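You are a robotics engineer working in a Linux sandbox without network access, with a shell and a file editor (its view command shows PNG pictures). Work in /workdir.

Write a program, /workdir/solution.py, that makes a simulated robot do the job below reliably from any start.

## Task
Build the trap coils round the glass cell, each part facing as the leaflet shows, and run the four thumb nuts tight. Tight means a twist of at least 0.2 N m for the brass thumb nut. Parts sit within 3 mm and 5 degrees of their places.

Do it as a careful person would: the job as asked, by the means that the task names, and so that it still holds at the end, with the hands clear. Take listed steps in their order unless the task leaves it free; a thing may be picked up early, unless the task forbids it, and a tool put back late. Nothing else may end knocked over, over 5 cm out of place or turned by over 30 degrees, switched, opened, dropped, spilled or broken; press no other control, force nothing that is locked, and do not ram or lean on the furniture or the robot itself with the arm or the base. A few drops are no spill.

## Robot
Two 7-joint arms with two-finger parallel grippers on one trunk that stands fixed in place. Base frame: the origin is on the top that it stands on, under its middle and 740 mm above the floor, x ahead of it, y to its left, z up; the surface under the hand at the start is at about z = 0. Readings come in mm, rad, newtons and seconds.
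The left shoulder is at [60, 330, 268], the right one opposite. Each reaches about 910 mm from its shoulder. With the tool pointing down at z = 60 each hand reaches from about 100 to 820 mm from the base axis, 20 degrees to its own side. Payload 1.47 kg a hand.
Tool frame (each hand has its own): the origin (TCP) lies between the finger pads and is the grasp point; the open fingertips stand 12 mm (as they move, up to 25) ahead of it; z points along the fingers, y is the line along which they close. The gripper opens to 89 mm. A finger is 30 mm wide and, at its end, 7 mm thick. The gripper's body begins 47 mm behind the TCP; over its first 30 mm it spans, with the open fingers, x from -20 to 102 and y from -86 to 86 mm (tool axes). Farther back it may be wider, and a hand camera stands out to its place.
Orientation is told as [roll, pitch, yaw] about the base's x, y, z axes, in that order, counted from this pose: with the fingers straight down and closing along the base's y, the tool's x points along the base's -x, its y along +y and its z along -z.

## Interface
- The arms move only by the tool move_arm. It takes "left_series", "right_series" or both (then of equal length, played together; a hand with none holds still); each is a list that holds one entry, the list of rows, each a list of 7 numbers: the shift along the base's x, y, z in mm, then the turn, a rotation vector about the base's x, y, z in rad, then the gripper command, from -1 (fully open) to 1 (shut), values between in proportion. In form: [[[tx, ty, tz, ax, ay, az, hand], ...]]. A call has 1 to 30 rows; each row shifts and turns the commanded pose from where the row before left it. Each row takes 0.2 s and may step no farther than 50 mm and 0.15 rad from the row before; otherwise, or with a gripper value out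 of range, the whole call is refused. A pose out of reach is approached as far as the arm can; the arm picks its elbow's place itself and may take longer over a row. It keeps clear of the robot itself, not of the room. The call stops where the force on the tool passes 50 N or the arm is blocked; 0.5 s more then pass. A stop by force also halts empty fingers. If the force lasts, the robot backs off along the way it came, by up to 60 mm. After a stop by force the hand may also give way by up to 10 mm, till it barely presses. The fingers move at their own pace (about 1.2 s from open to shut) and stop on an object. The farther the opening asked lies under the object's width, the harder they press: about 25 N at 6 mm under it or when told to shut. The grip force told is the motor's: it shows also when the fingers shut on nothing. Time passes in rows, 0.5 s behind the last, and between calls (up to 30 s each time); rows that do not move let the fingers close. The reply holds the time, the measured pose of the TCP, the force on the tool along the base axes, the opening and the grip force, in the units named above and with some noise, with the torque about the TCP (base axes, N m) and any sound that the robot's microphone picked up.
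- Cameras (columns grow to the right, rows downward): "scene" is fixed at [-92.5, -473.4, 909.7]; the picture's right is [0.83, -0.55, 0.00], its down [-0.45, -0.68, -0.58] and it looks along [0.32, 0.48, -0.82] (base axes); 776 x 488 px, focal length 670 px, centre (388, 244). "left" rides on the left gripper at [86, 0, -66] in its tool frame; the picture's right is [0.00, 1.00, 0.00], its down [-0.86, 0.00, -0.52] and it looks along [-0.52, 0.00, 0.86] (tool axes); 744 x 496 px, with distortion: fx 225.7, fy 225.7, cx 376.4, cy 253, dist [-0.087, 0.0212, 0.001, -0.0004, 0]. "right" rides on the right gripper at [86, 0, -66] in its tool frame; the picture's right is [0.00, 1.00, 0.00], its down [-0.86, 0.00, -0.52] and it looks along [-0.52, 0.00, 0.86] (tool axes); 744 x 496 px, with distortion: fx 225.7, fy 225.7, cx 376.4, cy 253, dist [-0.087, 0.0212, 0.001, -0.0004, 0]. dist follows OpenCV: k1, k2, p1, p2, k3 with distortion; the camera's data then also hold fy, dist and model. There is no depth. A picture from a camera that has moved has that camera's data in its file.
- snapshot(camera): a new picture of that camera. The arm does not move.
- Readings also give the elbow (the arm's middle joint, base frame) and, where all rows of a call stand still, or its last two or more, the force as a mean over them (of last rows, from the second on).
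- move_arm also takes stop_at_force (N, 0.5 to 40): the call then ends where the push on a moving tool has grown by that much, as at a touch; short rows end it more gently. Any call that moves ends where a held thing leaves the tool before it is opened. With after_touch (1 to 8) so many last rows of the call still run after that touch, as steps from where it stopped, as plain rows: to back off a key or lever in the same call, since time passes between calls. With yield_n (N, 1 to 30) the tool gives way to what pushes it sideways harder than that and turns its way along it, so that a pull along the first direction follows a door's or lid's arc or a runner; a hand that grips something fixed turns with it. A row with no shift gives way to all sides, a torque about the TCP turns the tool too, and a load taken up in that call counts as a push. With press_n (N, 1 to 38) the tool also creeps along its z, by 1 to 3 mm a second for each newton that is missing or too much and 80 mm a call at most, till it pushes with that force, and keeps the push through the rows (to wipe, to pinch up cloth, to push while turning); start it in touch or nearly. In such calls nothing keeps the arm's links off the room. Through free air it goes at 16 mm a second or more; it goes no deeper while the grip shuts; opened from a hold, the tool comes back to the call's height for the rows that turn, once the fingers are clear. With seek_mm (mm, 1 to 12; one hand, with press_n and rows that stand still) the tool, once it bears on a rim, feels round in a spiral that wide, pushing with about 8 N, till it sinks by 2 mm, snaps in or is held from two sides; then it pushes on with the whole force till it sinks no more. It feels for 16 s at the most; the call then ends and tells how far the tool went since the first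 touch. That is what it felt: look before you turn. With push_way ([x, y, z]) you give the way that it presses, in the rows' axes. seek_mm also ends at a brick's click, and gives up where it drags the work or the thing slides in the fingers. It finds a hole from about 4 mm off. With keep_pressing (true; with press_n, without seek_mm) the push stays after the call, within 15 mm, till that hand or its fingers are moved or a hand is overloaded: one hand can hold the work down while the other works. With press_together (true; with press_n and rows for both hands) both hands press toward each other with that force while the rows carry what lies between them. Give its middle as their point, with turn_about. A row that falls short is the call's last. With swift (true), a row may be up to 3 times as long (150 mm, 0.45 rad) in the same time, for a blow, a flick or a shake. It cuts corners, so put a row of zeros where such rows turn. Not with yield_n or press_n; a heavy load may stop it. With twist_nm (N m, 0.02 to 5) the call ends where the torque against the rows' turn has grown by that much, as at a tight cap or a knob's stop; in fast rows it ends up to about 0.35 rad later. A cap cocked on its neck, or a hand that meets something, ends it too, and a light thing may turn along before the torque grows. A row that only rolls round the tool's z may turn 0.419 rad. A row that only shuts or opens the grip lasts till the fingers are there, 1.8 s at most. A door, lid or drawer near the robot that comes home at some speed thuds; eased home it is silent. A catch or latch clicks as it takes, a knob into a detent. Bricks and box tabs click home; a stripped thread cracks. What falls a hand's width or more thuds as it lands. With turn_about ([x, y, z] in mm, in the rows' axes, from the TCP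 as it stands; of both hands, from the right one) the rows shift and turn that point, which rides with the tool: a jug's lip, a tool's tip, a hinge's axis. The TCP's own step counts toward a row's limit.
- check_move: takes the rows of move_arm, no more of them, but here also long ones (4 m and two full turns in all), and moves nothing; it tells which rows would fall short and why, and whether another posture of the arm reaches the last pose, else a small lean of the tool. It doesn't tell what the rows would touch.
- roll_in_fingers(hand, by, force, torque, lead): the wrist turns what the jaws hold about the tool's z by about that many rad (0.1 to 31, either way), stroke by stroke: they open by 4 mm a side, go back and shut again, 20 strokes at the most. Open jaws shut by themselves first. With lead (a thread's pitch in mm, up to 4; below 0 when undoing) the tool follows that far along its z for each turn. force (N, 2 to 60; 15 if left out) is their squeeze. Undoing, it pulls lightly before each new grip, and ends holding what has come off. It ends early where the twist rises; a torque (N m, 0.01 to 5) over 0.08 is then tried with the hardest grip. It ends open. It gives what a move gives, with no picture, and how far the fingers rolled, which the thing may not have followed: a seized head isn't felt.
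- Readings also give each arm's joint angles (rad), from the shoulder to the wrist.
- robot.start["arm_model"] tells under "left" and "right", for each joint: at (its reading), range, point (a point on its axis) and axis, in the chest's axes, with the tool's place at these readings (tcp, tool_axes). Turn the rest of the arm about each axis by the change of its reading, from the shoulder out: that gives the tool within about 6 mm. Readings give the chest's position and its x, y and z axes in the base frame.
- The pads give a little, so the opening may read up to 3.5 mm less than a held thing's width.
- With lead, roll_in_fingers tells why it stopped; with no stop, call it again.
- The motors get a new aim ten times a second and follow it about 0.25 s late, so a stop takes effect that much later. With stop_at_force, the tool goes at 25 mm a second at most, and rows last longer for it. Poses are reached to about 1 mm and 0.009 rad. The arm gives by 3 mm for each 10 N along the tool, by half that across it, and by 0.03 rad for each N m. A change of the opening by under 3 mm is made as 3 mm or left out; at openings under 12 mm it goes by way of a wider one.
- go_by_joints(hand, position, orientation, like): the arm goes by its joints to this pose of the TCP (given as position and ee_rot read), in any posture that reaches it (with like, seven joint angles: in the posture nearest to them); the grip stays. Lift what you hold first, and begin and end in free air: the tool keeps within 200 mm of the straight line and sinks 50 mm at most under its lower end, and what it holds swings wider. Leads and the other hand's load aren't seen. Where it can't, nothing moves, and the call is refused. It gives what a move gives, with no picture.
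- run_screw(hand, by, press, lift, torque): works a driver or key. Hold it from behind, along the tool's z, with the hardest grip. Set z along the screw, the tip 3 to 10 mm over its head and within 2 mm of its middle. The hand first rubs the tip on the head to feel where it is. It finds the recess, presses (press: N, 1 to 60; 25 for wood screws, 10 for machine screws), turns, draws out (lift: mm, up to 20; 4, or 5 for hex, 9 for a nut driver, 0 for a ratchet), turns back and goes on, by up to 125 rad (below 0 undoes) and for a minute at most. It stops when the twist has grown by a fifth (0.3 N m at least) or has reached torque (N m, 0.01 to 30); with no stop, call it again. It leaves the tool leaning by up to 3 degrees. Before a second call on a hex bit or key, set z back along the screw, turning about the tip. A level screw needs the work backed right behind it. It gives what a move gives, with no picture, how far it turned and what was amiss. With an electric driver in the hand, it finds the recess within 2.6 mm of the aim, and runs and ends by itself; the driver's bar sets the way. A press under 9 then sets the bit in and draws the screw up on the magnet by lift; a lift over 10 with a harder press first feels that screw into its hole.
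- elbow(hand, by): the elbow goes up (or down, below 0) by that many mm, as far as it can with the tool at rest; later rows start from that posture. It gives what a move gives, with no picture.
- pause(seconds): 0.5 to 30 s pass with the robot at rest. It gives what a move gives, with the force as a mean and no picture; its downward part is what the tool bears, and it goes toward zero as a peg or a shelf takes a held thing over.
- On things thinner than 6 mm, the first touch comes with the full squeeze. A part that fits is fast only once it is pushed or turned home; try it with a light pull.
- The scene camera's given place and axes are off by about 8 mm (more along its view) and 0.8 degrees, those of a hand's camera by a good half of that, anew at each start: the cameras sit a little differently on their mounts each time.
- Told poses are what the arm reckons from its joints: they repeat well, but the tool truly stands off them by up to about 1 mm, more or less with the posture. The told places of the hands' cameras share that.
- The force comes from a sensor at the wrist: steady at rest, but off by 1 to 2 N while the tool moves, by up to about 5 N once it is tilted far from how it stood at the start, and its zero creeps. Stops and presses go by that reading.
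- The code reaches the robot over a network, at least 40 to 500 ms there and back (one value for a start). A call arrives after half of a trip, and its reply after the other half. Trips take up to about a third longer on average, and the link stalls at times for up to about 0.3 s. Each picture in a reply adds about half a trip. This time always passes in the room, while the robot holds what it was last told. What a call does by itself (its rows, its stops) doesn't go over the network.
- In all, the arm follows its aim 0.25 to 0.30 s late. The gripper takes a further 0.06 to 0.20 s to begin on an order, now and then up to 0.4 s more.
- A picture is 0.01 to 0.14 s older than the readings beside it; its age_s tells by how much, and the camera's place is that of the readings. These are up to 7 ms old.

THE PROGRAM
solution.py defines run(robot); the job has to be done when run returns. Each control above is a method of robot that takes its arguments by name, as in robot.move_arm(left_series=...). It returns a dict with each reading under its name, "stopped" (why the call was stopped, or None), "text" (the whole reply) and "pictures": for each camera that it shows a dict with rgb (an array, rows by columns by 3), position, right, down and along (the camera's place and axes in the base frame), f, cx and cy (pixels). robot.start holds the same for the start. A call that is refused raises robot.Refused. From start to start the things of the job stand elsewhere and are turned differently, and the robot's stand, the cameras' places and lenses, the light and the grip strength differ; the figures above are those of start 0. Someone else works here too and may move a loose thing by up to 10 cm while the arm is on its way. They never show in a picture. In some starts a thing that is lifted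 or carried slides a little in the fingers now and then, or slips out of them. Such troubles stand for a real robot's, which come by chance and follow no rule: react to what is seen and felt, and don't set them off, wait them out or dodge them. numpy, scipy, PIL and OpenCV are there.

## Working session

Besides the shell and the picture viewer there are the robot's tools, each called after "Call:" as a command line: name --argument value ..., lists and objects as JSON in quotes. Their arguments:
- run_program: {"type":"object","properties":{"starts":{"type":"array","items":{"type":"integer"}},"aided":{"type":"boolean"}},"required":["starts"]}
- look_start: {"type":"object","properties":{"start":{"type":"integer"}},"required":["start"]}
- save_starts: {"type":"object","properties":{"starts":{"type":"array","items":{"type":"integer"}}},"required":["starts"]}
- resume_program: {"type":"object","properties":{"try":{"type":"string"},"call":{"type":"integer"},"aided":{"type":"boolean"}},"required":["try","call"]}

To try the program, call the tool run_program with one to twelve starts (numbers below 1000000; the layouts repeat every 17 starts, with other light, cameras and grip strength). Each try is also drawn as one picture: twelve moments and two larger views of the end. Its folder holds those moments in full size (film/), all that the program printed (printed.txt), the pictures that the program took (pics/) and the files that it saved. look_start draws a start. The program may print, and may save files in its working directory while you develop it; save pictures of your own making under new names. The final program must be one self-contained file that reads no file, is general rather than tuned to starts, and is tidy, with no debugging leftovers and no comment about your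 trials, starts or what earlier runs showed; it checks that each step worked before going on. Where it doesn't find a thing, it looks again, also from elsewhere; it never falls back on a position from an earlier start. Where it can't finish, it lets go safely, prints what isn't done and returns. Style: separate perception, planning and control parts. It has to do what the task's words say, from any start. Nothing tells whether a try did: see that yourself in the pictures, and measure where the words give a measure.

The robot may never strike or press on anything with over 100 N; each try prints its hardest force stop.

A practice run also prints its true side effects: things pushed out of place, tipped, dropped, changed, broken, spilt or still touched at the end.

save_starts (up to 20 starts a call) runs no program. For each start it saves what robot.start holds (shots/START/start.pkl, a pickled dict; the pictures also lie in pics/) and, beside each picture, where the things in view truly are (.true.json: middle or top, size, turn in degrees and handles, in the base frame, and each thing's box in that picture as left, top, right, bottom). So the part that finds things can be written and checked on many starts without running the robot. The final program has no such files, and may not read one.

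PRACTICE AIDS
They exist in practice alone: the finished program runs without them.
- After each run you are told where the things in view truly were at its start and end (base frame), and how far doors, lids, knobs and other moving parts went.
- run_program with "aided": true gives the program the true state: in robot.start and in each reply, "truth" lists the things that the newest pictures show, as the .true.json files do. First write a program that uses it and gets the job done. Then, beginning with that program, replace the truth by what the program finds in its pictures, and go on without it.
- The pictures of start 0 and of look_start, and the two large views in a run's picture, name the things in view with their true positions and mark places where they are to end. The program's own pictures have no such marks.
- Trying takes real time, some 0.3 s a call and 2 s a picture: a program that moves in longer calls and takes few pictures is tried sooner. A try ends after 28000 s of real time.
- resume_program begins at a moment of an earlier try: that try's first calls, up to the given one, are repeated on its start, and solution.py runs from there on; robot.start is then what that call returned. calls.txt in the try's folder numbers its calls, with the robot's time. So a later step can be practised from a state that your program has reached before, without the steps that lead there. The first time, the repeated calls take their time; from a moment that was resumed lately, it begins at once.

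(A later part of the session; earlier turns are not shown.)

```bash
cd /workdir && cat dev/p3.py
```

```text
# =============================================================================================
# Perception: finding things
# =============================================================================================

Region = namedtuple("Region", "near far right left")
WITHIN_SIGHT = Region(-170.0, 900.0, -950.0, 950.0)
TABLE_DEPTH = 800.0


class FloorPlan:
    """The views laid over each other on level planes; what lies in a plane shows sharply."""

    def __init__(self, views, region, grain=2.0):
        self.views, self.grain = views, grain
        self.x, self.y = np.meshgrid(np.arange(region.near, region.far, grain),
                                     np.arange(region.right, region.left, grain), indexing="ij")
        spots = np.stack([self.x, self.y, np.full_like(self.x, 20.0)], -1).reshape(-1, 3)
        self.unblocked = [~hidden_by([Thing(ROBOT_BODY, Pose())], view.pose.t, spots)
                          .reshape(self.x.shape) for view in views]
        self.planes = {}

    def _plane(self, height):
        if height not in self.planes:
            points = np.stack([self.x, self.y, np.full_like(self.x, height)], -1)
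            layers, total = [], np.zeros(self.x.shape, np.float32)
            for view, unblocked in zip(self.views, self.unblocked):
                pixels = view.project(points)
                ways = points - view.pose.t
                far = np.linalg.norm(ways, axis=-1)
                weight = ramp(-ways[..., 2] / far, 0.45, 0.8) * (350 / far) ** 2
                weight *= view.shows(pixels) & unblocked
                shown = weight > 0
                tones = [tone.astype(np.float16) for tone in view.tones(view.sample(pixels)[shown])]
                layers.append((shown, weight[shown].astype(np.float16), tones))
                total += weight
            self.planes[height] = layers, total
        return self.planes[height]

    def layer(self, colour, height):
        """How much each spot of the plane at this height looks like that surface."""
        layers, total = self._plane(height)
        likeness = np.zeros(self.x.shape, np.float32)
        for shown, weight, tones in layers:
            likeness[shown] += weight * LIKENESS[colour](*[t.astype(np.float32) for t in tones])
        return likeness / (total + 0.05)

    def _offsets(self, extent):
        cells = math.ceil(extent / self.grain)
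        return np.meshgrid(*[self.grain * np.arange(-cells, cells + 1)] * 2, indexing="ij")

    @staticmethod
    def _filtered(layer, kernel):
        return cv2.filter2D(layer, -1, kernel.astype(np.float32), borderType=cv2.BORDER_REPLICATE)

    def band(self, layer, inner, outer):
        """The mean of the layer between these two distances from each spot."""
        distance = np.hypot(*self._offsets(outer))
        inside = (distance >= inner) & (distance <= outer)
        return self._filtered(layer, inside / inside.sum())

    def bar(self, layer, half, yaws, rim=0.0):
        """How well a rectangle round each spot covers the layer at its best yaw, and that yaw.

        With a rim, what the layer shows in a band that wide round the rectangle counts against it.
        """
        x, y = self._offsets(math.hypot(half[0] + 2 * rim, half[1] + 2 * rim))
        best, best_yaw = np.full_like(layer, -np.inf), np.zeros_like(layer)
        for yaw in yaws:
            c, s = math.cos(yaw), math.sin(yaw)
            out = np.maximum(np.abs(c * x + s * y) - half[0], np.abs(c * y - s * x) - half[1])
            inside, outside = out < 0, (out > rim) & (out < 2 * rim)
            score = self._filtered(layer, inside / inside.sum() - outside / max(outside.sum(), 1))
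            best_yaw[score > best] = yaw
            best = np.maximum(best, score)
        return best, best_yaw

    def value(self, layer, points):
        points = np.asarray(points)
        i = np.round((points[..., 0] - self.x[0, 0]) / self.grain).astype(int)
        j = np.round((points[..., 1] - self.y[0, 0]) / self.grain).astype(int)
        return layer[np.clip(i, 0, layer.shape[0] - 1), np.clip(j, 0, layer.shape[1] - 1)]

    def peaks(self, score, least, apart, count):
        """The best spots of a score, as (x, y, 0)."""
        found = []
        while len(found) < count and score.max() > least:
            index = np.unravel_index(score.argmax(), score.shape)
            found.append(np.array([self.x[index], self.y[index], 0.0]))
            score = np.where(np.hypot(self.x - found[-1][0], self.y - found[-1][1]) < apart, 0, score)
        return found


def find_table(views):
    """The table's top, by where its grey ends ahead and to both sides."""
    plan = FloorPlan(views, WITHIN_SIGHT, 4.0)
    grey, xs, ys = plan.layer("table", 0), plan.x[:, 0], plan.y[0]

    def end(places, profile):
        drops = (profile[:-4] - profile[4:]) * (np.abs(places[2:-2]) > 380)
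        return places[2:-2][drops.argmax()]

    far = end(xs[xs > 0], grey[xs > 0][:, np.abs(ys) < 450].mean(axis=1))
    across = grey[(xs > 100) & (xs < far)].mean(axis=0)
    return Region(far - TABLE_DEPTH, far, end(ys[ys < 0][::-1], across[ys < 0][::-1]),
                  end(ys[ys > 0], across[ys > 0]))


def best_fit(guesses, views, others, spread, reaches=(4, 2.5, 1.5, 1), keep=2):
    """Fits the likeliest of the guesses and returns the best one with its match."""
    views = nearest_views(guesses[0].middle, views, 5)
    if not views:
        return guesses[0], 0.0
    if len(guesses) > keep:
        for guess in guesses:
            fit(guess, views, others, spread, reaches[:2])
        guesses = sorted(guesses, key=lambda guess: -match(guess, views, others)[0])[:keep]
    for guess in guesses:
        fit(guess, views, others, spread, reaches)
    return max(((guess, match(guess, views, others)[0]) for guess in guesses), key=lambda g: g[1])


def ring_guesses(plan, kind):
    """Rings by their colour and bore; the ears give the turn, to within a quarter."""
    layer = plan.layer(kind.shapes[0].colour, 8 if kind is PLATE else 18)
    score = plan.band(layer, 22, 40) - 0.5 * plan.band(layer, 0, 10) - plan.band(layer, 68, 76)
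    guesses = []
    for spot in plan.peaks(score, 0.4, 80, 4):
        around = (plan.x - spot[0]) + 1j * (plan.y - spot[1])
        ears = (np.abs(around) > 49) & (np.abs(around) < 66)
        phase = np.angle(np.sum(layer[ears] * np.exp(4j * np.angle(around[ears]))))
        guesses.append(Thing(kind, Pose(spot, about_z((phase - math.pi) / 4))))
    return guesses


def rough_rings(views, table):
    plan = FloorPlan(views, table)
    return [ring for kind in RINGS for ring in ring_guesses(plan, kind)]


def faced(thing, turns, views, others):
    """The thing, in that one of so many like-looking turns at which its cues are seen."""
    cue = thing.kind.shapes[-1].colour
    views = nearest_views(thing.middle, views, 5)

    def shown(guess):
        traces = [trace(guess, view, others, 1, cues=True) for view in views]
        contrasts = [value for edges in traces for value in edges.contrast[edges.colours == cue]]
        return sum(contrasts) / (len(contrasts) + 10)

    return max((Thing(thing.kind, thing.pose @ Pose(R=about_z(k * TURN / turns)))
                for k in range(turns)), key=shown)


def find_rings(plan, kind, others):
    found = [best_fit([guess], plan.views, others, ON_LEVEL) for guess in ring_guesses(plan, kind)]
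    return [(faced(ring, 4, plan.views, others), quality) for ring, quality in found]


def find_stands(plan, others):
    """The stand by its black cradle and the four rods beside it."""
    black = plan.layer("black", 48)
    cradles = plan.band(black, 0, 16) - plan.band(black, 38, 50)
    columns = np.minimum(plan.layer("rod", 75), plan.layer("rod", 100))
    rods = cv2.dilate(plan.band(columns, 0, 3) - plan.band(columns, 7, 12), np.ones((3, 3)))
    shifts = np.stack(np.meshgrid(*[np.arange(-14, 15, 2.0)] * 2, [0.0]), -1).reshape(-1, 3)
    feet = np.array([(x, y, 0.0) for x, y in RODS])
    guesses = []
    for spot in plan.peaks(cradles, 0.1, 30, 8):
        for yaw in np.arange(0, TURN, 0.035):
            centres = spot + shifts - about_z(yaw) @ [0, 74.5, 0]
            seen = plan.value(rods, centres[:, None] + feet @ about_z(yaw).T)
            score = np.sqrt(np.maximum(seen, 0)).mean(axis=1) + plan.value(cradles, spot + shifts)
            guesses.append((score.max(), Pose(centres[score.argmax()], about_z(yaw))))
    if not guesses:
        return []
    pose = max(guesses, key=lambda guess: guess[0])[1]
    return [best_fit([Thing(STAND, pose)], plan.views, others, ON_LEVEL, (2.5, 1.5, 1, 1))]


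def find_cells(plan, others):
    """The cell by its green knob; the tint of the glass tells which way it points."""
    green, glass = plan.layer("green", 48), plan.layer("glass", 18)
    body = np.array([(x, y, 0.0) for x in (-6, 0, 6) for y in range(-96, -36, 4)])
    found = []
    for spot in plan.peaks(plan.band(green, 0, 8) - plan.band(green, 17, 24), 0.25, 30, 3):
        turns = [about_z(yaw) for yaw in np.arange(0, TURN, 0.04)]
        turn = max(turns, key=lambda R: plan.value(glass, spot + body @ R.T).mean())
        guess = Thing(CELL, Pose(spot - turn @ CELL.shapes[0].pose.t * [1, 1, 0], turn))
        found.append(best_fit([guess], plan.views, others, ON_LEVEL))
    return found


def find_boards(plan, others):
    score, yaws = plan.bar(plan.layer("white", 8), (52, 105), np.arange(30) * math.pi / 30, 6)
    found = []
    for spot in plan.peaks(score, 0.25, 100, 3):
        if not covered(spot, others):
            guess = Thing(BOARD, Pose(spot, about_z(plan.value(yaws, spot))))
            board, quality = best_fit([guess], plan.views, others, ON_LEVEL, (6, 4, 2.5, 1.5, 1))
            found.append((faced(board, 2, plan.views, others), quality))
    return found


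def find_leaflets(plan, others):
    """The leaflet by its foot: a long straight step from the table up to brighter paper."""
    paper = cv2.GaussianBlur(plan.layer("paper", 0), (0, 0), 1.0)
    step = np.clip(cv2.Sobel(paper, -1, 0, 1) / 8, -0.02, 0.03)
    score, yaws = plan.bar(step, (1.5, 210), np.arange(-0.3, 0.301, 0.0125))
    found = []
    for spot in plan.peaks(score * (plan.x > 300), 0.006, 15, 1):
        foot = Pose(spot, about_z(plan.value(yaws, spot)))
        guesses = [Thing(LEAFLET, foot @ Pose((0, aside, 0))) for aside in (-30, -15, 0, 15, 30)]
        found.append(best_fit(guesses, plan.views, others, ON_LEVEL, (6, 4, 2.5, 1.5)))
    return found


def resting(kind, middle, tilt, heading, floor):
    """A thing with its middle over that spot, tilted toward heading and resting on floor."""
    turn = about_z(heading) @ spin([0, tilt, 0])
    origin = middle - turn @ kind.middle
    origin[2] = floor - (kind.points @ turn[2]).min()
    return Thing(kind, Pose(origin, turn))


def floors(spot, others):
    """The heights on which a thing at this spot may stand."""
    boards = [other for other in others if other.kind is BOARD]
    margins = [(np.abs(board.pose.local(spot)) - BOARD.shapes[0].half)[:2].max() for board in boards]
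    if margins and abs(min(margins)) > 10:
        return [BOARD_TOP if min(margins) < 0 else 0.0]
    return [0.0, BOARD_TOP]


NUT_ON_RIM = 0.75


def lie_of(kind, spot, views, others, tilts, enough):
    """Fits a spacer or a nut at this spot: upright if that matches, else in the other tilts."""
    upright = [resting(kind, spot, 0.0, 0.0, floor) for floor in floors(spot, others)]
    best = best_fit(upright, views, others, ON_LEVEL)
    for tilt in tilts if best[1] < enough else ():
        headings = np.arange(8) * TURN / 8 if tilt < math.pi else [0.0]
        guesses = [resting(kind, spot, tilt, heading, floor)
                   for heading in headings for floor in floors(spot, others)]
        thing, quality = best_fit(guesses, views, others, (20, 20, 0.5, 0.01, 0.01, 0.4))
        if quality - 0.05 > best[1]:
            best = thing, quality - 0.05
    return best


def find_nuts(plan, others):
    brass = plan.layer("brass", 18)
    spots = plan.peaks(plan.band(brass, 0, 11) - plan.band(brass, 20, 28), 0.2, 22, 9)
    return [lie_of(NUT, spot, plan.views, others, (NUT_ON_RIM,), 0.7)
            for spot in spots if not covered(spot, others)]


def find_spacers(plan, others):
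    """Standing spacers as dark columns through three planes, lying ones as dark bars."""
    layers = [plan.layer("black", height) for height in (18, 32, 48)]
    columns = np.min([plan.band(layer, 0, 6) - plan.band(layer, 14, 22) for layer in layers], axis=0)
    found = [lie_of(SPACER, spot, plan.views, others, (), 0)
             for spot in plan.peaks(columns, 0.12, 14, 12) if not covered(spot, others)]
    others = others + [thing for thing, quality in found if quality > GOOD_MATCH]
    score, yaws = plan.bar(plan.layer("black", 8), (28, 7), np.arange(16) * math.pi / 16, 6)
    for spot in plan.peaks(score, 0.22, 16, 10):
        if not covered(spot, others):
            guesses = [resting(SPACER, spot, TURN / 4, plan.value(yaws, spot), floor)
                       for floor in floors(spot, others)]
            found.append(best_fit(guesses, plan.views, others, (20, 20, 1, 0.03, 0.03, 0.3)))
    return found


WARM_COLOURS = ("brass", "copper", "rod", "barb")


def stray_spots(kind, views, others, region):
    """Spots in space where the views agree on a part's colour, and no known thing explains it."""
    grain, shape = 4.0, kind.shapes[0]
    grid = np.stack(np.meshgrid(np.arange(region.near, region.far, grain),
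                                np.arange(region.right, region.left, grain),
                                np.arange(2, 140, grain), indexing="ij"), -1).astype(np.float32)
    alike = WARM_COLOURS if shape.colour in WARM_COLOURS else (shape.colour,)

    def sighted(view, points):
        pixels = view.project(points)
        steep = unit(view.pose.t - points)[..., 2] > 0.4
        return view.shows(pixels) & steep, LIKENESS[shape.colour](*view.tones(view.sample(pixels)))

    votes = np.stack([sum(np.prod(sighted(view, layer), axis=0) for view in views) for layer in grid])
    points = grid[votes > 1.0]
    if not len(points):
        return []
    backing, witnesses = np.zeros(len(points)), np.zeros(len(points))
    for view in views:
        seen, likeness = np.hstack([np.vstack(sighted(view, part[None]))
                                    for part in np.array_split(points, len(points) // 30000 + 1)])
        entries, colours = first_met(others, view.pose.t, points)
        seen *= (entries > 1) & ~np.isin(colours, alike)
        backing, witnesses = backing + seen * likeness, witnesses + seen
    hull = np.zeros(votes.shape, np.float32)
    hull[votes > 1.0] = (backing / (witnesses + 0.7)) ** 2
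    spread = min(shape.size, 40) / grain / 2
    hull = ndimage.gaussian_filter(hull, (spread, spread, 1.2), mode="constant")
    spots = []
    while len(spots) < 3 and hull.max() > 0.03:
        spots.append(grid[np.unravel_index(hull.argmax(), hull.shape)].astype(float))
        hull[np.linalg.norm(grid - spots[-1], axis=-1) < 1.2 * shape.size + 8] = 0
    return spots


def stray_turns(kind):
    """Ways in which a fallen part may be turned, so close together that a fit bridges the gaps."""
    step = {NUT: 0.55, CELL: 0.8}.get(kind, 0.4)
    spins = np.arange(1 if kind in ROUND else 16 if kind is CELL else 4) * TURN / 16
    turns = []
    for tilt in spaced(0, 1.6 if kind in (SPACER, PLATE, CELL) else math.pi, step):
        for heading in np.linspace(0, TURN, max(1, round(TURN * math.sin(tilt) / step)), False):
            turns += [spin(tilt * about_z(heading)[:, 0]) @ about_z(angle) for angle in spins]
    return turns


def stray_at(kind, spot, views, others):
    """Fits a part in every turn at a spot, and again from where the best fit ended if need be."""
    best, colour_at = (None, -1.0), kind.shapes[0].pose.t
    for _ in range(3):
        guesses = [Thing(kind, Pose(spot - turn @ colour_at, turn)) for turn in stray_turns(kind)]
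        thing, quality = best_fit(guesses, views, others, ANY_WAY, (8, 5, 3, 2, 1.5, 1, 1), keep=8)
        best = max(best, (thing, quality), key=itemgetter(1))
        moved, spot = np.linalg.norm(thing.pose.apply(colour_at) - spot), thing.pose.apply(colour_at)
        if quality > SURE_MATCH or moved < 4:
            break
    return best


def find_strays(kind, views, others, region, wanted):
    """Parts that lie anyhow and anywhere: on the stand, on other things, or aslant."""
    found = []
    for spot in stray_spots(kind, views, others, region):
        if sum(quality > SURE_MATCH for _, quality in found) < wanted:
            thing, quality = stray_at(kind, spot, views, others)
            thing.pose = thing.pose.shifted(max(-thing.points[:, 2].min(), 0) * UP)
            found.append((faced(thing, 4, views, others) if kind in RINGS else thing, quality))
    return [(thing, quality - 0.07) for thing, quality in found]


def covered(spot, others):
    """Whether one of the things, other than the flat board, takes up this spot of the table."""
    for other in others:
        if other.kind is LEAFLET:
            ahead, aside, _ = other.pose.local(spot)
            if ahead > 0 and abs(aside) < 210:
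                return True
        elif other.kind is not BOARD and np.hypot(*(other.points - spot).T[:2]).min() < 4:
            return True
    return False


SURE_MATCH, GOOD_MATCH, FAIR_MATCH, POOR_MATCH, NO_MATCH = 0.6, 0.43, 0.35, 0.25, 0.17
FINDERS = {
    LEAFLET: find_leaflets, BOARD: find_boards, STAND: find_stands,
    PLATE: lambda plan, others: find_rings(plan, PLATE, others),
    RED_COIL: lambda plan, others: find_rings(plan, RED_COIL, others),
    BLUE_COIL: lambda plan, others: find_rings(plan, BLUE_COIL, others),
    CELL: find_cells, SPACER: find_spacers, NUT: find_nuts,
}

STOCK = {LEAFLET: 1, BOARD: 1, STAND: 1, PLATE: 2, RED_COIL: 1, BLUE_COIL: 1, CELL: 1,
         SPACER: 4, NUT: 4}


class Scene:
    """Where everything is believed to be."""

    def __init__(self):
        self.table = WITHIN_SIGHT
        self.body = Thing(ROBOT_BODY, Pose())
        self.loose = []
        self.mounted = []
        self.last_seen = []
        self.sought = []

    @property
    def things(self):
        return [self.body] + self.loose + self.mounted

    @property
    def obstacles(self):
        return self.things + self.last_seen

    @property
    def stand(self):
        return next(iter(self.of(STAND)), None)

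    def of(self, kind):
        return [thing for thing in self.loose if thing.kind is kind]

    def besides(self, thing):
        return [other for other in self.obstacles if other is not thing]

    def missing(self, kind):
        return STOCK[kind] - sum(thing.kind is kind for thing in self.things)

    def on_stand(self, thing):
        """Whether a loose part lies on the stand, or partly so."""
        base = STAND.shapes[-1]
        return (np.abs((self.stand.pose @ base.pose).local(thing.points)) < base.half)[:, :2].all(1).any()

    def move_stand(self, pose):
        change = pose @ self.stand.pose.inverse()
        for thing in [self.stand] + self.mounted:
            thing.pose = change @ thing.pose

    def lose(self, thing):
        self.loose.remove(thing)
        self.last_seen.append(thing)

    def regain(self, thing):
        lost = [old for old in self.last_seen if old.kind is thing.kind]
        if lost:
            self.last_seen.remove(min(lost, key=lambda old: flat_distance(old.middle, thing.middle)))
        self.loose.append(thing)

    def losses(self, thing):
        """How often such a thing has been given up at this very place."""
        return sum(old.kind is thing.kind and flat_distance(old.middle, thing.middle) < 5
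                   for old in self.sought)

    def round_about(self, spot, within):
        """The part of the table that lies round a spot."""
        x, y = np.clip(spot[:2], self.table[::2], self.table[1::2])
        return Region(max(x - within, self.table.near), min(x + within, self.table.far),
                      max(y - within, self.table.right), min(y + within, self.table.left))

    def search(self, views, region):
        """Adds the missing things that these views show. One that was lost may lie anyhow."""
        plan = FloorPlan(views, region)
        for kind in [kind for kind in FINDERS if self.missing(kind)]:
            found = FINDERS[kind](plan, self.things)
            if any(lost.kind is kind for lost in self.last_seen):
                found += find_strays(kind, views, self.things, region, self.missing(kind))
            for thing, quality in sorted(found, key=lambda item: -item[1]):
                twins = [other for other in self.things if other.kind is kind
                         and np.linalg.norm(other.middle - thing.middle) < max(12, kind.size / 2)]
                doubt = 0.06 * self.losses(thing) * (kind in ROUND)
                if quality > GOOD_MATCH + doubt and self.missing(kind) and not twins:
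                    self.regain(thing)

    def refine(self, views):
        """Fits the parts anew, once the cameras are known better."""
        for thing in self.loose:
            if thing.kind in PARTS:
                thing.pose = best_fit([Thing(thing.kind, thing.pose)], views, self.besides(thing),
                                      (2, 2, 0, 0, 0, 0.03), (1.5, 1))[0].pose

    def audit(self, views):
        """Measures the stand anew, and loses the uppermost parts on it that are plainly not there."""
        stand, quality = refit(self.stand, views, self.things, (0.3, 0.3, 0, 0, 0, 0.003), ON_LEVEL)
        if quality > FAIR_MATCH:
            self.move_stand(stand.pose)
        cover = max((part.pose.t[2] for part in self.mounted if part.kind in RINGS), default=0)
        for part in [part for part in self.mounted if part.kind is CELL or part.pose.t[2] >= cover]:
            seen = Thing(part.kind, part.pose)
            fit(seen, views, self.besides(part), (1, 1, 1, 0, 0, 0.02), (2.5, 1.5, 1))
            quality, length = match(seen, views, self.besides(part))
            if quality < NO_MATCH and length > 60:
                self.mounted.remove(part)
                self.last_seen.append(part)

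    def review(self, view, target):
        """Updates the parts round the target from a close view, and loses those that have gone."""
        for thing in [thing for thing in self.loose if thing.kind in PARTS]:
            away = flat_distance(thing.middle, target.middle)
            if away > 160:
                continue
            guess, others = Thing(thing.kind, thing.pose), self.besides(thing)
            quality, length = match(guess, [view], others)
            fit(guess, [view], others, (4, 4, 0, 0, 0, 0.1), (5, 3, 1.5, 1, 1))
            fitted = match(guess, [view], others)[0]
            if fitted > max(quality, FAIR_MATCH) and away < 90:
                thing.pose = guess.pose
            found_again = self.losses(thing) > 0
            size = thing.kind.size * view.focal[0] / np.linalg.norm(thing.middle - view.pose.t)
            if thing is target:
                least = POOR_MATCH if found_again else FAIR_MATCH if thing.kind is CELL else GOOD_MATCH
            else:
                least = NO_MATCH if length > size and not found_again else 0.0
            if max(quality, fitted) < least:
                self.lose(thing)
```

```bash
cd /workdir && cat dev/p4.py
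```

```text
# =============================================================================================
# Planning
# =============================================================================================

# The leaflet's steps: each part's seat in the stand's frame, and the height of its underside
# where it first meets the rods or the cradle.
Step = namedtuple("Step", "kind seat entry")
ROD_END = 114.0
STEPS = ([Step(PLATE, Pose((0, 0, BASE_TOP)), ROD_END), Step(RED_COIL, Pose((0, 0, 29)), ROD_END),
          Step(CELL, Pose((0, 74.4, 48.2)), 54.0)]
         + [Step(SPACER, Pose((x, y, 33.5)), ROD_END) for x, y in RODS]
         + [Step(BLUE_COIL, Pose((0, 0, 78)), ROD_END - 14.2), Step(PLATE, Pose((0, 0, 97)), ROD_END)]
         + [Step(NUT, Pose((x, y, NUT_RESTING)), ROD_END) for x, y in RODS])
TRAVEL_HEIGHT = 135.0
QUARTER = TURN / 4

# The opening that the fingers read on a part, and the one with which they come and go.
Jaws = namedtuple("Jaws", "width opening")
JAWS = {PLATE: Jaws(30.5, 41.0), RED_COIL: Jaws(30.7, 41.0), BLUE_COIL: Jaws(30.7, 41.0),
        CELL: Jaws(30.0, 42.0), SPACER: Jaws(15.2, 27.0), NUT: Jaws(25.2, 37.0)}
KNOB_JAWS, EAR_JAWS, DRAGGING_JAWS = Jaws(21.0, 32.0), Jaws(18.6, 31.0), Jaws(6.0, 6.0)

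# A ring that is held by an ear swings on it as on a hinge: the ears' middles, how far the ring
# hangs down from one, and the slope at which it is let go when it is laid out.
EARS = {kind: np.array([(x, y, height) for x, y in RODS])
        for kind, height in ((PLATE, 4.0), (RED_COIL, 2.25), (BLUE_COIL, 16.5))}
EAR_SPAN, LAID_SLOPE = 122.4, 0.35

# The tilts about its y axis at which a part stays on the table, each with the most times
# that it then has to be laid down anew before it stands upright.
RESTS = {CELL: {0.0: 0, QUARTER: 1, -QUARTER: 1}, SPACER: {0.0: 0, QUARTER: 1, -QUARTER: 1},
         NUT: {0.0: 0, NUT_ON_RIM: 1, -NUT_ON_RIM: 1, QUARTER: 2, -QUARTER: 2, math.pi: 3},
         **{kind: {0.0: 0} for kind in RINGS}}

# A way to hold a part: the tool's pose in the part's frame, and how awkward that is.
Hold = namedtuple("Hold", "tool jaws cost")
# A way to move a part: the tool's poses for taking it and for letting it go, and the part's
# pose on the table, or None if it goes to its seat.
Move = namedtuple("Move", "arm thing hold pick put rest")


def pads_on(jaws, spot, heading, lean, aside=0.0, depth=0.0):
    """The tool's pose with that spot between the pads, so far aside and behind the fingertips."""
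    turn = about_z(heading) @ spin([0, lean, 0]) @ DOWNWARD
    return Pose(spot - turn @ [aside, 0, fingertip(jaws.width) - depth], turn)


def ring_holds(kind):
    """Holds on a ring's wall, between the ears, with one finger in the bore."""
    sides = (QUARTER, -QUARTER, 0.0 if kind is PLATE else math.pi)
    tips = {0.0: 1.6, 0.17: 4.2, 0.35: 3.5} if kind is PLATE else {0.0: 2.5, 0.17: 11.0}
    leans = sorted({way * lean for way in (1, -1) for lean in tips})
    return [Hold(pads_on(JAWS[kind], about_z(side + aside) @ [27, 0, tips[abs(lean)]],
                         side + aside + way, lean),
                 JAWS[kind], 12 * abs(lean) + 40 * aside ** 2)
            for side, aside, way, lean
            in product(sides, (0.0, 0.15, -0.15, 0.27, -0.27), (QUARTER, -QUARTER), leans)]


def cross_holds(kind, jaws, spot, headings, steepest, asides, depths, cost=0.0):
    """Holds across a part at that spot, but for those that bite too little or meet the part."""
    boxes = finger_boxes(jaws.opening) + PALM_BOXES + CAMERA_BOXES
    leans, found = np.radians(range(-steepest, steepest + 1, 15)), []
    for heading, lean, aside, depth in product(headings, leans, asides, depths):
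        tool = pads_on(jaws, np.array(spot), heading, lean, aside, depth)
        points, bite = tool.local(kind.points), depth + 4.6 * abs(math.cos(lean))
        if bite > 3 and not any((np.abs(points - box.pose.t) < box.half + 1).all(axis=1).any()
                                for box in boxes):
            found.append(Hold(tool, jaws, cost + 3 * min(abs(lean), 0.8) + 0.1 * abs(aside)
                              + 0.2 * (depths[0] - depth) + 0.7 * max(4 - depth, 0)))
    return found


@lru_cache(maxsize=None)
def holds(kind):
    if kind in RINGS:
        return ring_holds(kind) + [
            hold for ear in EARS[kind]
            for hold in cross_holds(kind, EAR_JAWS, ear, math.atan2(ear[1], ear[0]) + np.array([0, math.pi]),
                                    180, (0, 8, -8), (6, 2.8, 1.1), cost=8.0)]
    asides = (0, 4, -4, 7.5, -7.5, 11.5, -11.5)
    if kind is CELL:
        block = cross_holds(CELL, JAWS[CELL], (0, 0, 19), (QUARTER, -QUARTER), 60, (0,), (9, 7, 5))
        return block + cross_holds(CELL, KNOB_JAWS, CELL.shapes[0].pose.t, np.arange(12) * TURN / 12,
                                   90, asides, (5, 2.3), cost=4.0)
    height, steepest = (45, 90) if kind is SPACER else (10.3, 180)
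    return cross_holds(kind, JAWS[kind], (0, 0, height), (0,), steepest, asides, (7, 5.5, 4, 2.5, 0.8))


def pinched_ear(kind, hold):
    """The middle of the ear that is between the pads, and the way from the ring's middle to it."""
    ear = min(EARS[kind], key=lambda ear: np.linalg.norm(hold.tool.local(ear) - 20 * UP))
    return ear, unit(ear * [1, 1, 0])


def along_pads(tool):
    """The steepest way up along the pads."""
    return unit(UP - tool.R[2, 1] * tool.R[:, 1])


def borne(kind, hold, tool):
    """How a part that is held so lies in the tool frame once it is lifted."""
    if hold.jaws != EAR_JAWS:
        return hold.tool.inverse()
    ear, outward = pinched_ear(kind, hold)
    turn = axes_with((0, 1, 0), along_pads(tool) @ tool.R) @ axes_with(hold.tool.R[:, 1], outward).T
    return Pose(hold.tool.local(ear) - turn @ ear, turn)


def laying(kind, hold, slope):
    """The upright tool as it lays a ring out by an ear, in the frame in which the ring ends flat."""
    ear, outward = pinched_ear(kind, hold)
    turn = axes_with(hold.tool.R[:, 1], -UP)
    spot = ear * [1, 1, 0] + EAR_SPAN * (1.15 * (math.cos(slope) - 1) * outward + math.sin(slope) * UP)
    return Pose(spot - turn @ hold.tool.local(ear), turn)


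def faces(kind, pose):
    """The poses of a part that can't be told from this one."""
    if kind not in ROUND:
        return [pose]
    if math.sin(pose.tilt) > 0.05:
        pose = Pose(pose.t, about_z(math.atan2(pose.axis[1], pose.axis[0])) @ spin([0, pose.tilt, 0]))
    ends = [pose]
    if kind is SPACER and pose.tilt > 1:
        ends.append(pose @ Pose().turned([0, math.pi, 0], kind.middle))
    return [end @ Pose(R=about_z(k * TURN / 24)) for end in ends for k in range(24)]


@lru_cache(maxsize=None)
def hand_points(opening, closed):
    """Points on the hand, in the tool frame, as it closes from the one opening to the other."""
    fine = finger_boxes(opening) + finger_boxes(closed)[::4]
    coarse = PALM_BOXES + CAMERA_BOXES + [WRIST_TUBE]
    return np.vstack([shape.pose.apply(shape.surface(step))
                      for shapes, step in ((fine, 5.0), (coarse, 9.0)) for shape in shapes])


def closing(jaws):
    return hand_points(jaws.opening, jaws.width)


class Relief:
    """How high the things stand over each spot of the table, and within margins round it."""

    GRAIN = 2.0
    CORNER = np.array([-400.0, -1000.0])
    CELLS = (700, 1000)
    MARGINS = (2, 4, 8, 16)
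    WALL, NEIGHBOURS = 1000.0, 260.0

    def __init__(self, scene, without=None, spared=None):
        """What stands right under the spared point is left out: the rod that a part goes on."""
        heights = np.zeros(self.CELLS, np.float32)
        points = np.vstack([thing.points for thing in scene.besides(without)])
        if spared is not None:
            points = points[np.hypot(*(points - spared).T[:2]) > 3.5]
        np.maximum.at(heights, self._cells(points), points[:, 2])
        x, y = [self.CORNER[axis] + self.GRAIN * np.arange(self.CELLS[axis]) for axis in (0, 1)]
        beyond = np.maximum(scene.table.right - y, y - scene.table.left)
        heights[:, beyond > 120] = self.NEIGHBOURS
        heights[x > scene.table.far - 8] = self.WALL
        self.layers = []
        for margin in self.MARGINS:
            steps = np.arange(-margin, margin + 1, self.GRAIN)
            disc = np.hypot(*np.meshgrid(steps, steps)) < margin + 1
            self.layers.append(cv2.dilate(heights, disc.astype(np.uint8)))
        bare = (heights == 0) & (beyond < -70)
        self.room = cv2.distanceTransform(bare.astype(np.uint8), cv2.DIST_L2, 5)

    def _cells(self, points):
        cells = np.rint((points[:, :2] - self.CORNER) / self.GRAIN).astype(int)
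        return tuple(np.clip(cells[:, axis], 0, self.CELLS[axis] - 1) for axis in (0, 1))

    def clearance(self, points, above=1.0):
        """The widest margin that these points keep from all that reaches up to them, or 0."""
        cells, kept = self._cells(points), 0
        for margin, layer in zip(self.MARGINS, self.layers):
            if (points[:, 2] < layer[cells] + above).any():
                break
            kept = margin
        return kept

    def room_at(self, spots):
        """How far the table is bare round each spot."""
        return self.room[self._cells(spots)] * self.GRAIN


class Arm:
    """Where an arm reaches and how it swings.

    Its polar coordinates are the wrist's radius and bearing from the shoulder, the height of
    the TCP, the tool's roll and pitch, and its twist: the yaw counted from that bearing. The
    last joint ends its travel at twists of 0 and one turn.
    """

    WRIST = 247.0
    CRANK = 76.0
    JOINT = Tube(0, 0, 48, -45, 45).surface(12.0)

    def __init__(self, side):
        self.side = side
        self.shoulder = np.array([60.0, 330.0 * side, 268.0])
        self.failures = []

    def polar(self, tool, twist=math.pi):
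        x, y, _ = tool.t - self.WRIST * tool.axis - self.shoulder
        roll, pitch, yaw = Rotation.from_matrix(tool.R @ DOWNWARD).as_euler("xyz")
        bearing = math.atan2(y, x)
        return np.array([math.hypot(x, y), bearing, tool.t[2], roll, pitch,
                         twist + wrap(yaw - bearing - twist)])

    def tool_at(self, polar):
        radius, bearing, height, roll, pitch, twist = polar
        turn = Rotation.from_euler("xyz", [roll, pitch, bearing + twist]).as_matrix() @ DOWNWARD
        x, y, _ = self.shoulder + about_z(bearing)[:, 0] * radius + self.WRIST * turn[:, 2]
        return Pose((x, y, height), turn)

    def joint(self, tool):
        """Where the forearm ends."""
        wrist = tool.t - self.WRIST * tool.axis
        inward = self.shoulder - wrist
        return wrist + self.CRANK * unit(inward - inward @ tool.axis * tool.axis)

    def stretch(self, tool):
        return np.linalg.norm(self.joint(tool) - self.shoulder)

    def clearance(self, tool, points, relief, above=1.0):
        return relief.clearance(np.vstack([tool.apply(points), self.joint(tool) + self.JOINT]), above)

    def cost(self, tool, points, relief):
        """How awkward it is to come straight down to this pose; infinite where it can't be done."""
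        lean, roll = math.pi - tool.tilt, abs(tool.R[2, 1])
        if lean > 1.1 or roll > 0.6:
            return math.inf
        stretch = self.stretch(tool)
        apart = min(flat_distance(tool.t - back * tool.axis, self.shoulder * [1, -1, 1]) + spare
                    for back, spare in ((self.WRIST, 0), (120, 30)))
        if not 104 < stretch < 640 or apart < 140:
            return math.inf
        twist = abs(self.polar(tool)[5] - math.pi)
        clearance = self.clearance(tool, points, relief) if twist < math.pi - 0.2 else 0
        return ({0: math.inf, 2: 4.0, 4: 1.5, 8: 0.3, 16: 0.0}[clearance] + 1.5 * lean + 10 * roll
                + 0.05 * twist ** 2 + 3 * ramp(twist, 2.6, 2.95)
                + ramp(stretch, 140, 104) + ramp(stretch, 500, 640) + 6 * ramp(apart, 225, 160)
                + self.misgivings(tool))

    def misgivings(self, tool):
        """The cost of being like the poses that have failed before."""
        return sum(0.4 + 8 * ramp(np.linalg.norm(spin_of(tool.R @ failed.R.T)), 0.45, 0.1)
                   for failed in self.failures if np.linalg.norm(tool.t - failed.t) < 35)

    def route(self, start, twist, goal, points, relief):
        """Poses from start to goal that swing round the shoulder clear of all things, or None."""
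        first, last = self.polar(start, twist), self.polar(goal)
        change = np.abs(last - first)
        length = math.hypot(change[0], change[1] * max(first[0], last[0]), change[2])
        shares = np.linspace(0, 1, 2 + int(max(length / 40, (change[1] + change[3:].sum()) / 0.14)))
        hump = np.sqrt(np.maximum(np.sin(math.pi * shares), 0))[:, None]
        enough = min(self.clearance(pose, points, relief, 8) for pose in (start, goal))
        detours = sorted(product((0, 50, 100, 160, -60), (0, 50, 110, 180)),
                         key=lambda detour: abs(detour[0]) + detour[1])
        for wanted, (inward, rise) in product((16, 8, 4), detours):
            polars = first + shares[:, None] * (last - first) + hump * [-inward, 0, rise, 0, 0, 0]
            poses = [self.tool_at(polar) for polar in polars[1:]]
            if all(100 < self.stretch(pose) < 645
                   and self.clearance(pose, points, relief, 8) >= min(wanted, enough)
                   for pose in poses[:-1]):
                return poses
        return None


def raised(tool, points, height=TRAVEL_HEIGHT, way=UP):
    """The pose above this one, along way, at which none of the points is under that height."""
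    return tool.shifted(max(height - (tool.apply(points) @ way).min(), 0) * way)


def way_in(thing, pick, jaws):
    """The line along which the fingers come: along the bore if one goes into it."""
    return thing.pose.axis if thing.kind in RINGS and jaws != EAR_JAWS else along_pads(pick)


def hovering(thing, pick, jaws):
    """The pose on that line at which the hand is just clear of the part."""
    way = way_in(thing, pick, jaws)
    return raised(pick, closing(jaws), (thing.points @ way).max() + 3, way)


def thinned(route, most):
    """At most so many poses of a route, with its last one."""
    return route[::-math.ceil(len(route) / most)][::-1]


def aligned(tool, load, pose):
    """The tool's pose, near this one, that brings its load to that pose, or a like-looking one."""
    part = tool @ load.pose
    if load.kind in ROUND:
        turn = unit(np.cross(part.axis, pose.axis)) * (pose.inverse() @ part).tilt
    else:
        turn = spin_of(pose.R @ part.R.T)
    return tool.turned(turn, part.t).shifted(pose.t - part.t)


def upright_tool(x, y, z, yaw):
    return Pose((x, y, z), about_z(yaw) @ DOWNWARD)


def on_nut(x, y, z, yaw):
    """The upright tool on a nut whose underside is at that point."""
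    return upright_tool(x, y, z + 5 + fingertip(JAWS[NUT].width), yaw)


def mountable(kind, hold):
    """Whether a part that is held so can go straight to its seat."""
    axial = hold.tool.tilt > math.pi - 0.07 and flat_distance(hold.tool.t, (0, 0)) < 2
    return hold.jaws == JAWS[kind] and (kind is not NUT or axial)


class Planner:
    """Chooses how to take a part and where to put it.

    A part goes to its seat if it can. If not, it is laid on a bare spot, as nearly upright as
    may be, to be taken anew. One that the fingers can't get round is dragged into the open.
    """

    RELAY_COST, REST_COST = 4.0, 16.0

    def __init__(self, arms, scene, kind):
        self.arms, self.scene, self.kind = arms, scene, kind

    @staticmethod
    def ranked(arm, hold, poses, relief):
        """The tool's poses on a part in one of these poses, with their costs, best first."""
        tools = [pose @ hold.tool for pose in poses]
        costs = [arm.cost(tool, closing(hold.jaws), relief) for tool in tools]
        return [(costs[k], tools[k]) for k in np.argsort(costs) if costs[k] < math.inf]

    def crowding(self, spots, relief):
        """How badly each spot suits the part; from 6 on, it doesn't fit there or is out of reach."""
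        room = relief.room_at(spots) - np.hypot(*self.kind.points.T[:2]).max()
        span = np.min([np.hypot(*(spots - arm.shoulder).T[:2]) for arm in self.arms], axis=0)
        return 4 * ramp(room, 70, 10) + 2 * ramp(span, 270, 190) + 6 * ((room < 10) | (span < 190))

    def bare_spots(self, near, relief):
        """Spots on the bare table, not far from this point, on which to lay the part."""
        x, y = np.meshgrid(np.arange(150, 480, 15.0), np.arange(-450, 451, 15.0))
        spots = np.stack([x, y, 0 * x], -1).reshape(-1, 3)
        cost = self.crowding(spots, relief)
        cost = np.where(cost < 6, cost + np.hypot(*(spots - near).T[:2]) / 300, math.inf)
        chosen = []
        while len(chosen) < 6 and cost.min() < math.inf:
            chosen.append(spots[cost.argmin()])
            cost[np.linalg.norm(spots - chosen[-1], axis=1) < 70] = math.inf
        return chosen

    def relays(self, arm, hold, tilt, spots, relief, most_drop):
        """Ways to leave the part so tilted on one of the spots: cost, tool's pose and part's pose.

        Where the fingers reach the table first, the part drops the rest of the way.
        """
        if hold.jaws == EAR_JAWS:
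            hold = hold._replace(tool=laying(self.kind, hold, LAID_SLOPE))
        rest = resting(self.kind, np.zeros(3), tilt, 0, 0).pose
        drop = max(1.1 - (rest @ hold.tool).apply(closing(hold.jaws))[:, 2].min(), 0)
        found = []
        for rank, spot in enumerate(spots if drop <= most_drop else []):
            poses = [Pose(spot + drop * UP, about_z(k * TURN / 12)) @ rest for k in range(12)]
            found += [(cost + 0.3 * rank + drop, put, (put @ hold.tool.inverse()).shifted(-drop * UP))
                      for cost, put in self.ranked(arm, hold, poses, relief)]
        return found

    def best_relay(self, arm, hold, near):
        """The tool's pose and the part's for getting rid of a part that is held so, or None."""
        relief = Relief(self.scene)
        spots = self.bare_spots(near, relief)
        ways = [(cost + self.REST_COST * more, put, rest) for tilt, more in RESTS[self.kind].items()
                for cost, put, rest in self.relays(arm, hold, tilt, spots, relief, 25.0)]
        return min(ways, key=itemgetter(0))[1:] if ways else None

    def moves(self, thing, seat, seat_relief):
        """The moves of one part, as lazy series of what each costs at least, ending in the move."""
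        relief, whole = Relief(self.scene, without=thing), Relief(self.scene)
        spots, poses = self.bare_spots(thing.middle, relief), faces(self.kind, thing.pose)

        def open_to(arm, pick, jaws):
            if jaws == EAR_JAWS and not arm.clearance(pick, hand_points(jaws.opening, jaws.opening), whole):
                return False
            return arm.clearance(hovering(thing, pick, jaws), closing(jaws), relief) > 0

        @lru_cache(maxsize=None)
        def best_pick(arm, hold):
            return next(((cost, pick) for cost, pick in self.ranked(arm, hold, poses, relief)
                         if open_to(arm, pick, hold.jaws)), None)

        def weigh(arm, hold, tilt, cost):
            yield cost, None
            if best_pick(arm, hold) is None:
                return
            pick_cost, pick = best_pick(arm, hold)
            yield cost + pick_cost, None
            if tilt is None:
                puts = [(*put, None) for put in self.ranked(arm, hold, faces(self.kind, seat), seat_relief)]
            else:
                puts = self.relays(arm, hold, tilt, spots, relief, 4.0)
            if puts:
                put_cost, put, rest = min(puts, key=itemgetter(0))
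                yield cost + pick_cost + put_cost, Move(arm, thing, hold, pick, put, rest)

        for arm, hold in product(self.arms, holds(self.kind)):
            if thing.pose.tilt < 0.1 and mountable(self.kind, hold):
                yield weigh(arm, hold, None, hold.cost)
            for tilt, more in RESTS[self.kind].items():
                yield weigh(arm, hold, tilt, hold.cost + self.RELAY_COST + self.REST_COST * more)

    def best_move(self, things, seat):
        """The best way to take one of these parts toward the seat, or None."""
        seat_relief = Relief(self.scene, spared=seat.t)
        series = [costs for thing in things for costs in self.moves(thing, seat, seat_relief)]
        return next((move for _, move in heapq.merge(*series, key=itemgetter(0)) if move), None)

    def best_drag(self, thing):
        """The arm, the pose with the fingertips on top of a part and the shift that frees it, or None."""
        relief, points = Relief(self.scene, without=thing), thing.points
        top = points[np.argmax(points[:, 2] - 0.3 * np.hypot(*(points - thing.middle).T[:2]))]
        turns = [about_z(k * TURN / 12) for k in range(12)]
        shifts = np.array([70 * turn[:, 0] for turn in turns])
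        crowding, ways = self.crowding(top + shifts, relief) + self.crowding(top + 2 * shifts, relief), []
        for arm, lean in product(self.arms, (0, 0.5, -0.5, 1.0, -1.0)):
            hold = Hold(pads_on(DRAGGING_JAWS, 0, 0, lean, 15 * np.sign(lean)), DRAGGING_JAWS, 0)
            for cost, start in self.ranked(arm, hold, [Pose(top, turn) for turn in turns], relief):
                ways += [(cost + more + max(arm.cost(start.shifted(share * shift), closing(hold.jaws), relief)
                                            for share in (0.3, 0.6, 1)), arm, start, shift)
                         for shift, more in zip(shifts, crowding)]
        return min((way for way in ways if way[0] < math.inf), key=itemgetter(0), default=[0])[1:] or None

    def best_reach(self, nut):
        """The arm and the upright pose with which to work on a nut that is on its rod."""
        relief, hold = Relief(self.scene, nut, nut.pose.t), Hold(on_nut(0, 0, 0, 0), JAWS[NUT], 0)
        ways = [(cost + 0.5 * (arm.polar(pose)[5] - math.pi) ** 2, arm, pose) for arm in self.arms
                for cost, pose in self.ranked(arm, hold, faces(NUT, nut.pose), relief)]
        return min(ways, key=itemgetter(0))[1:] if ways else None
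```

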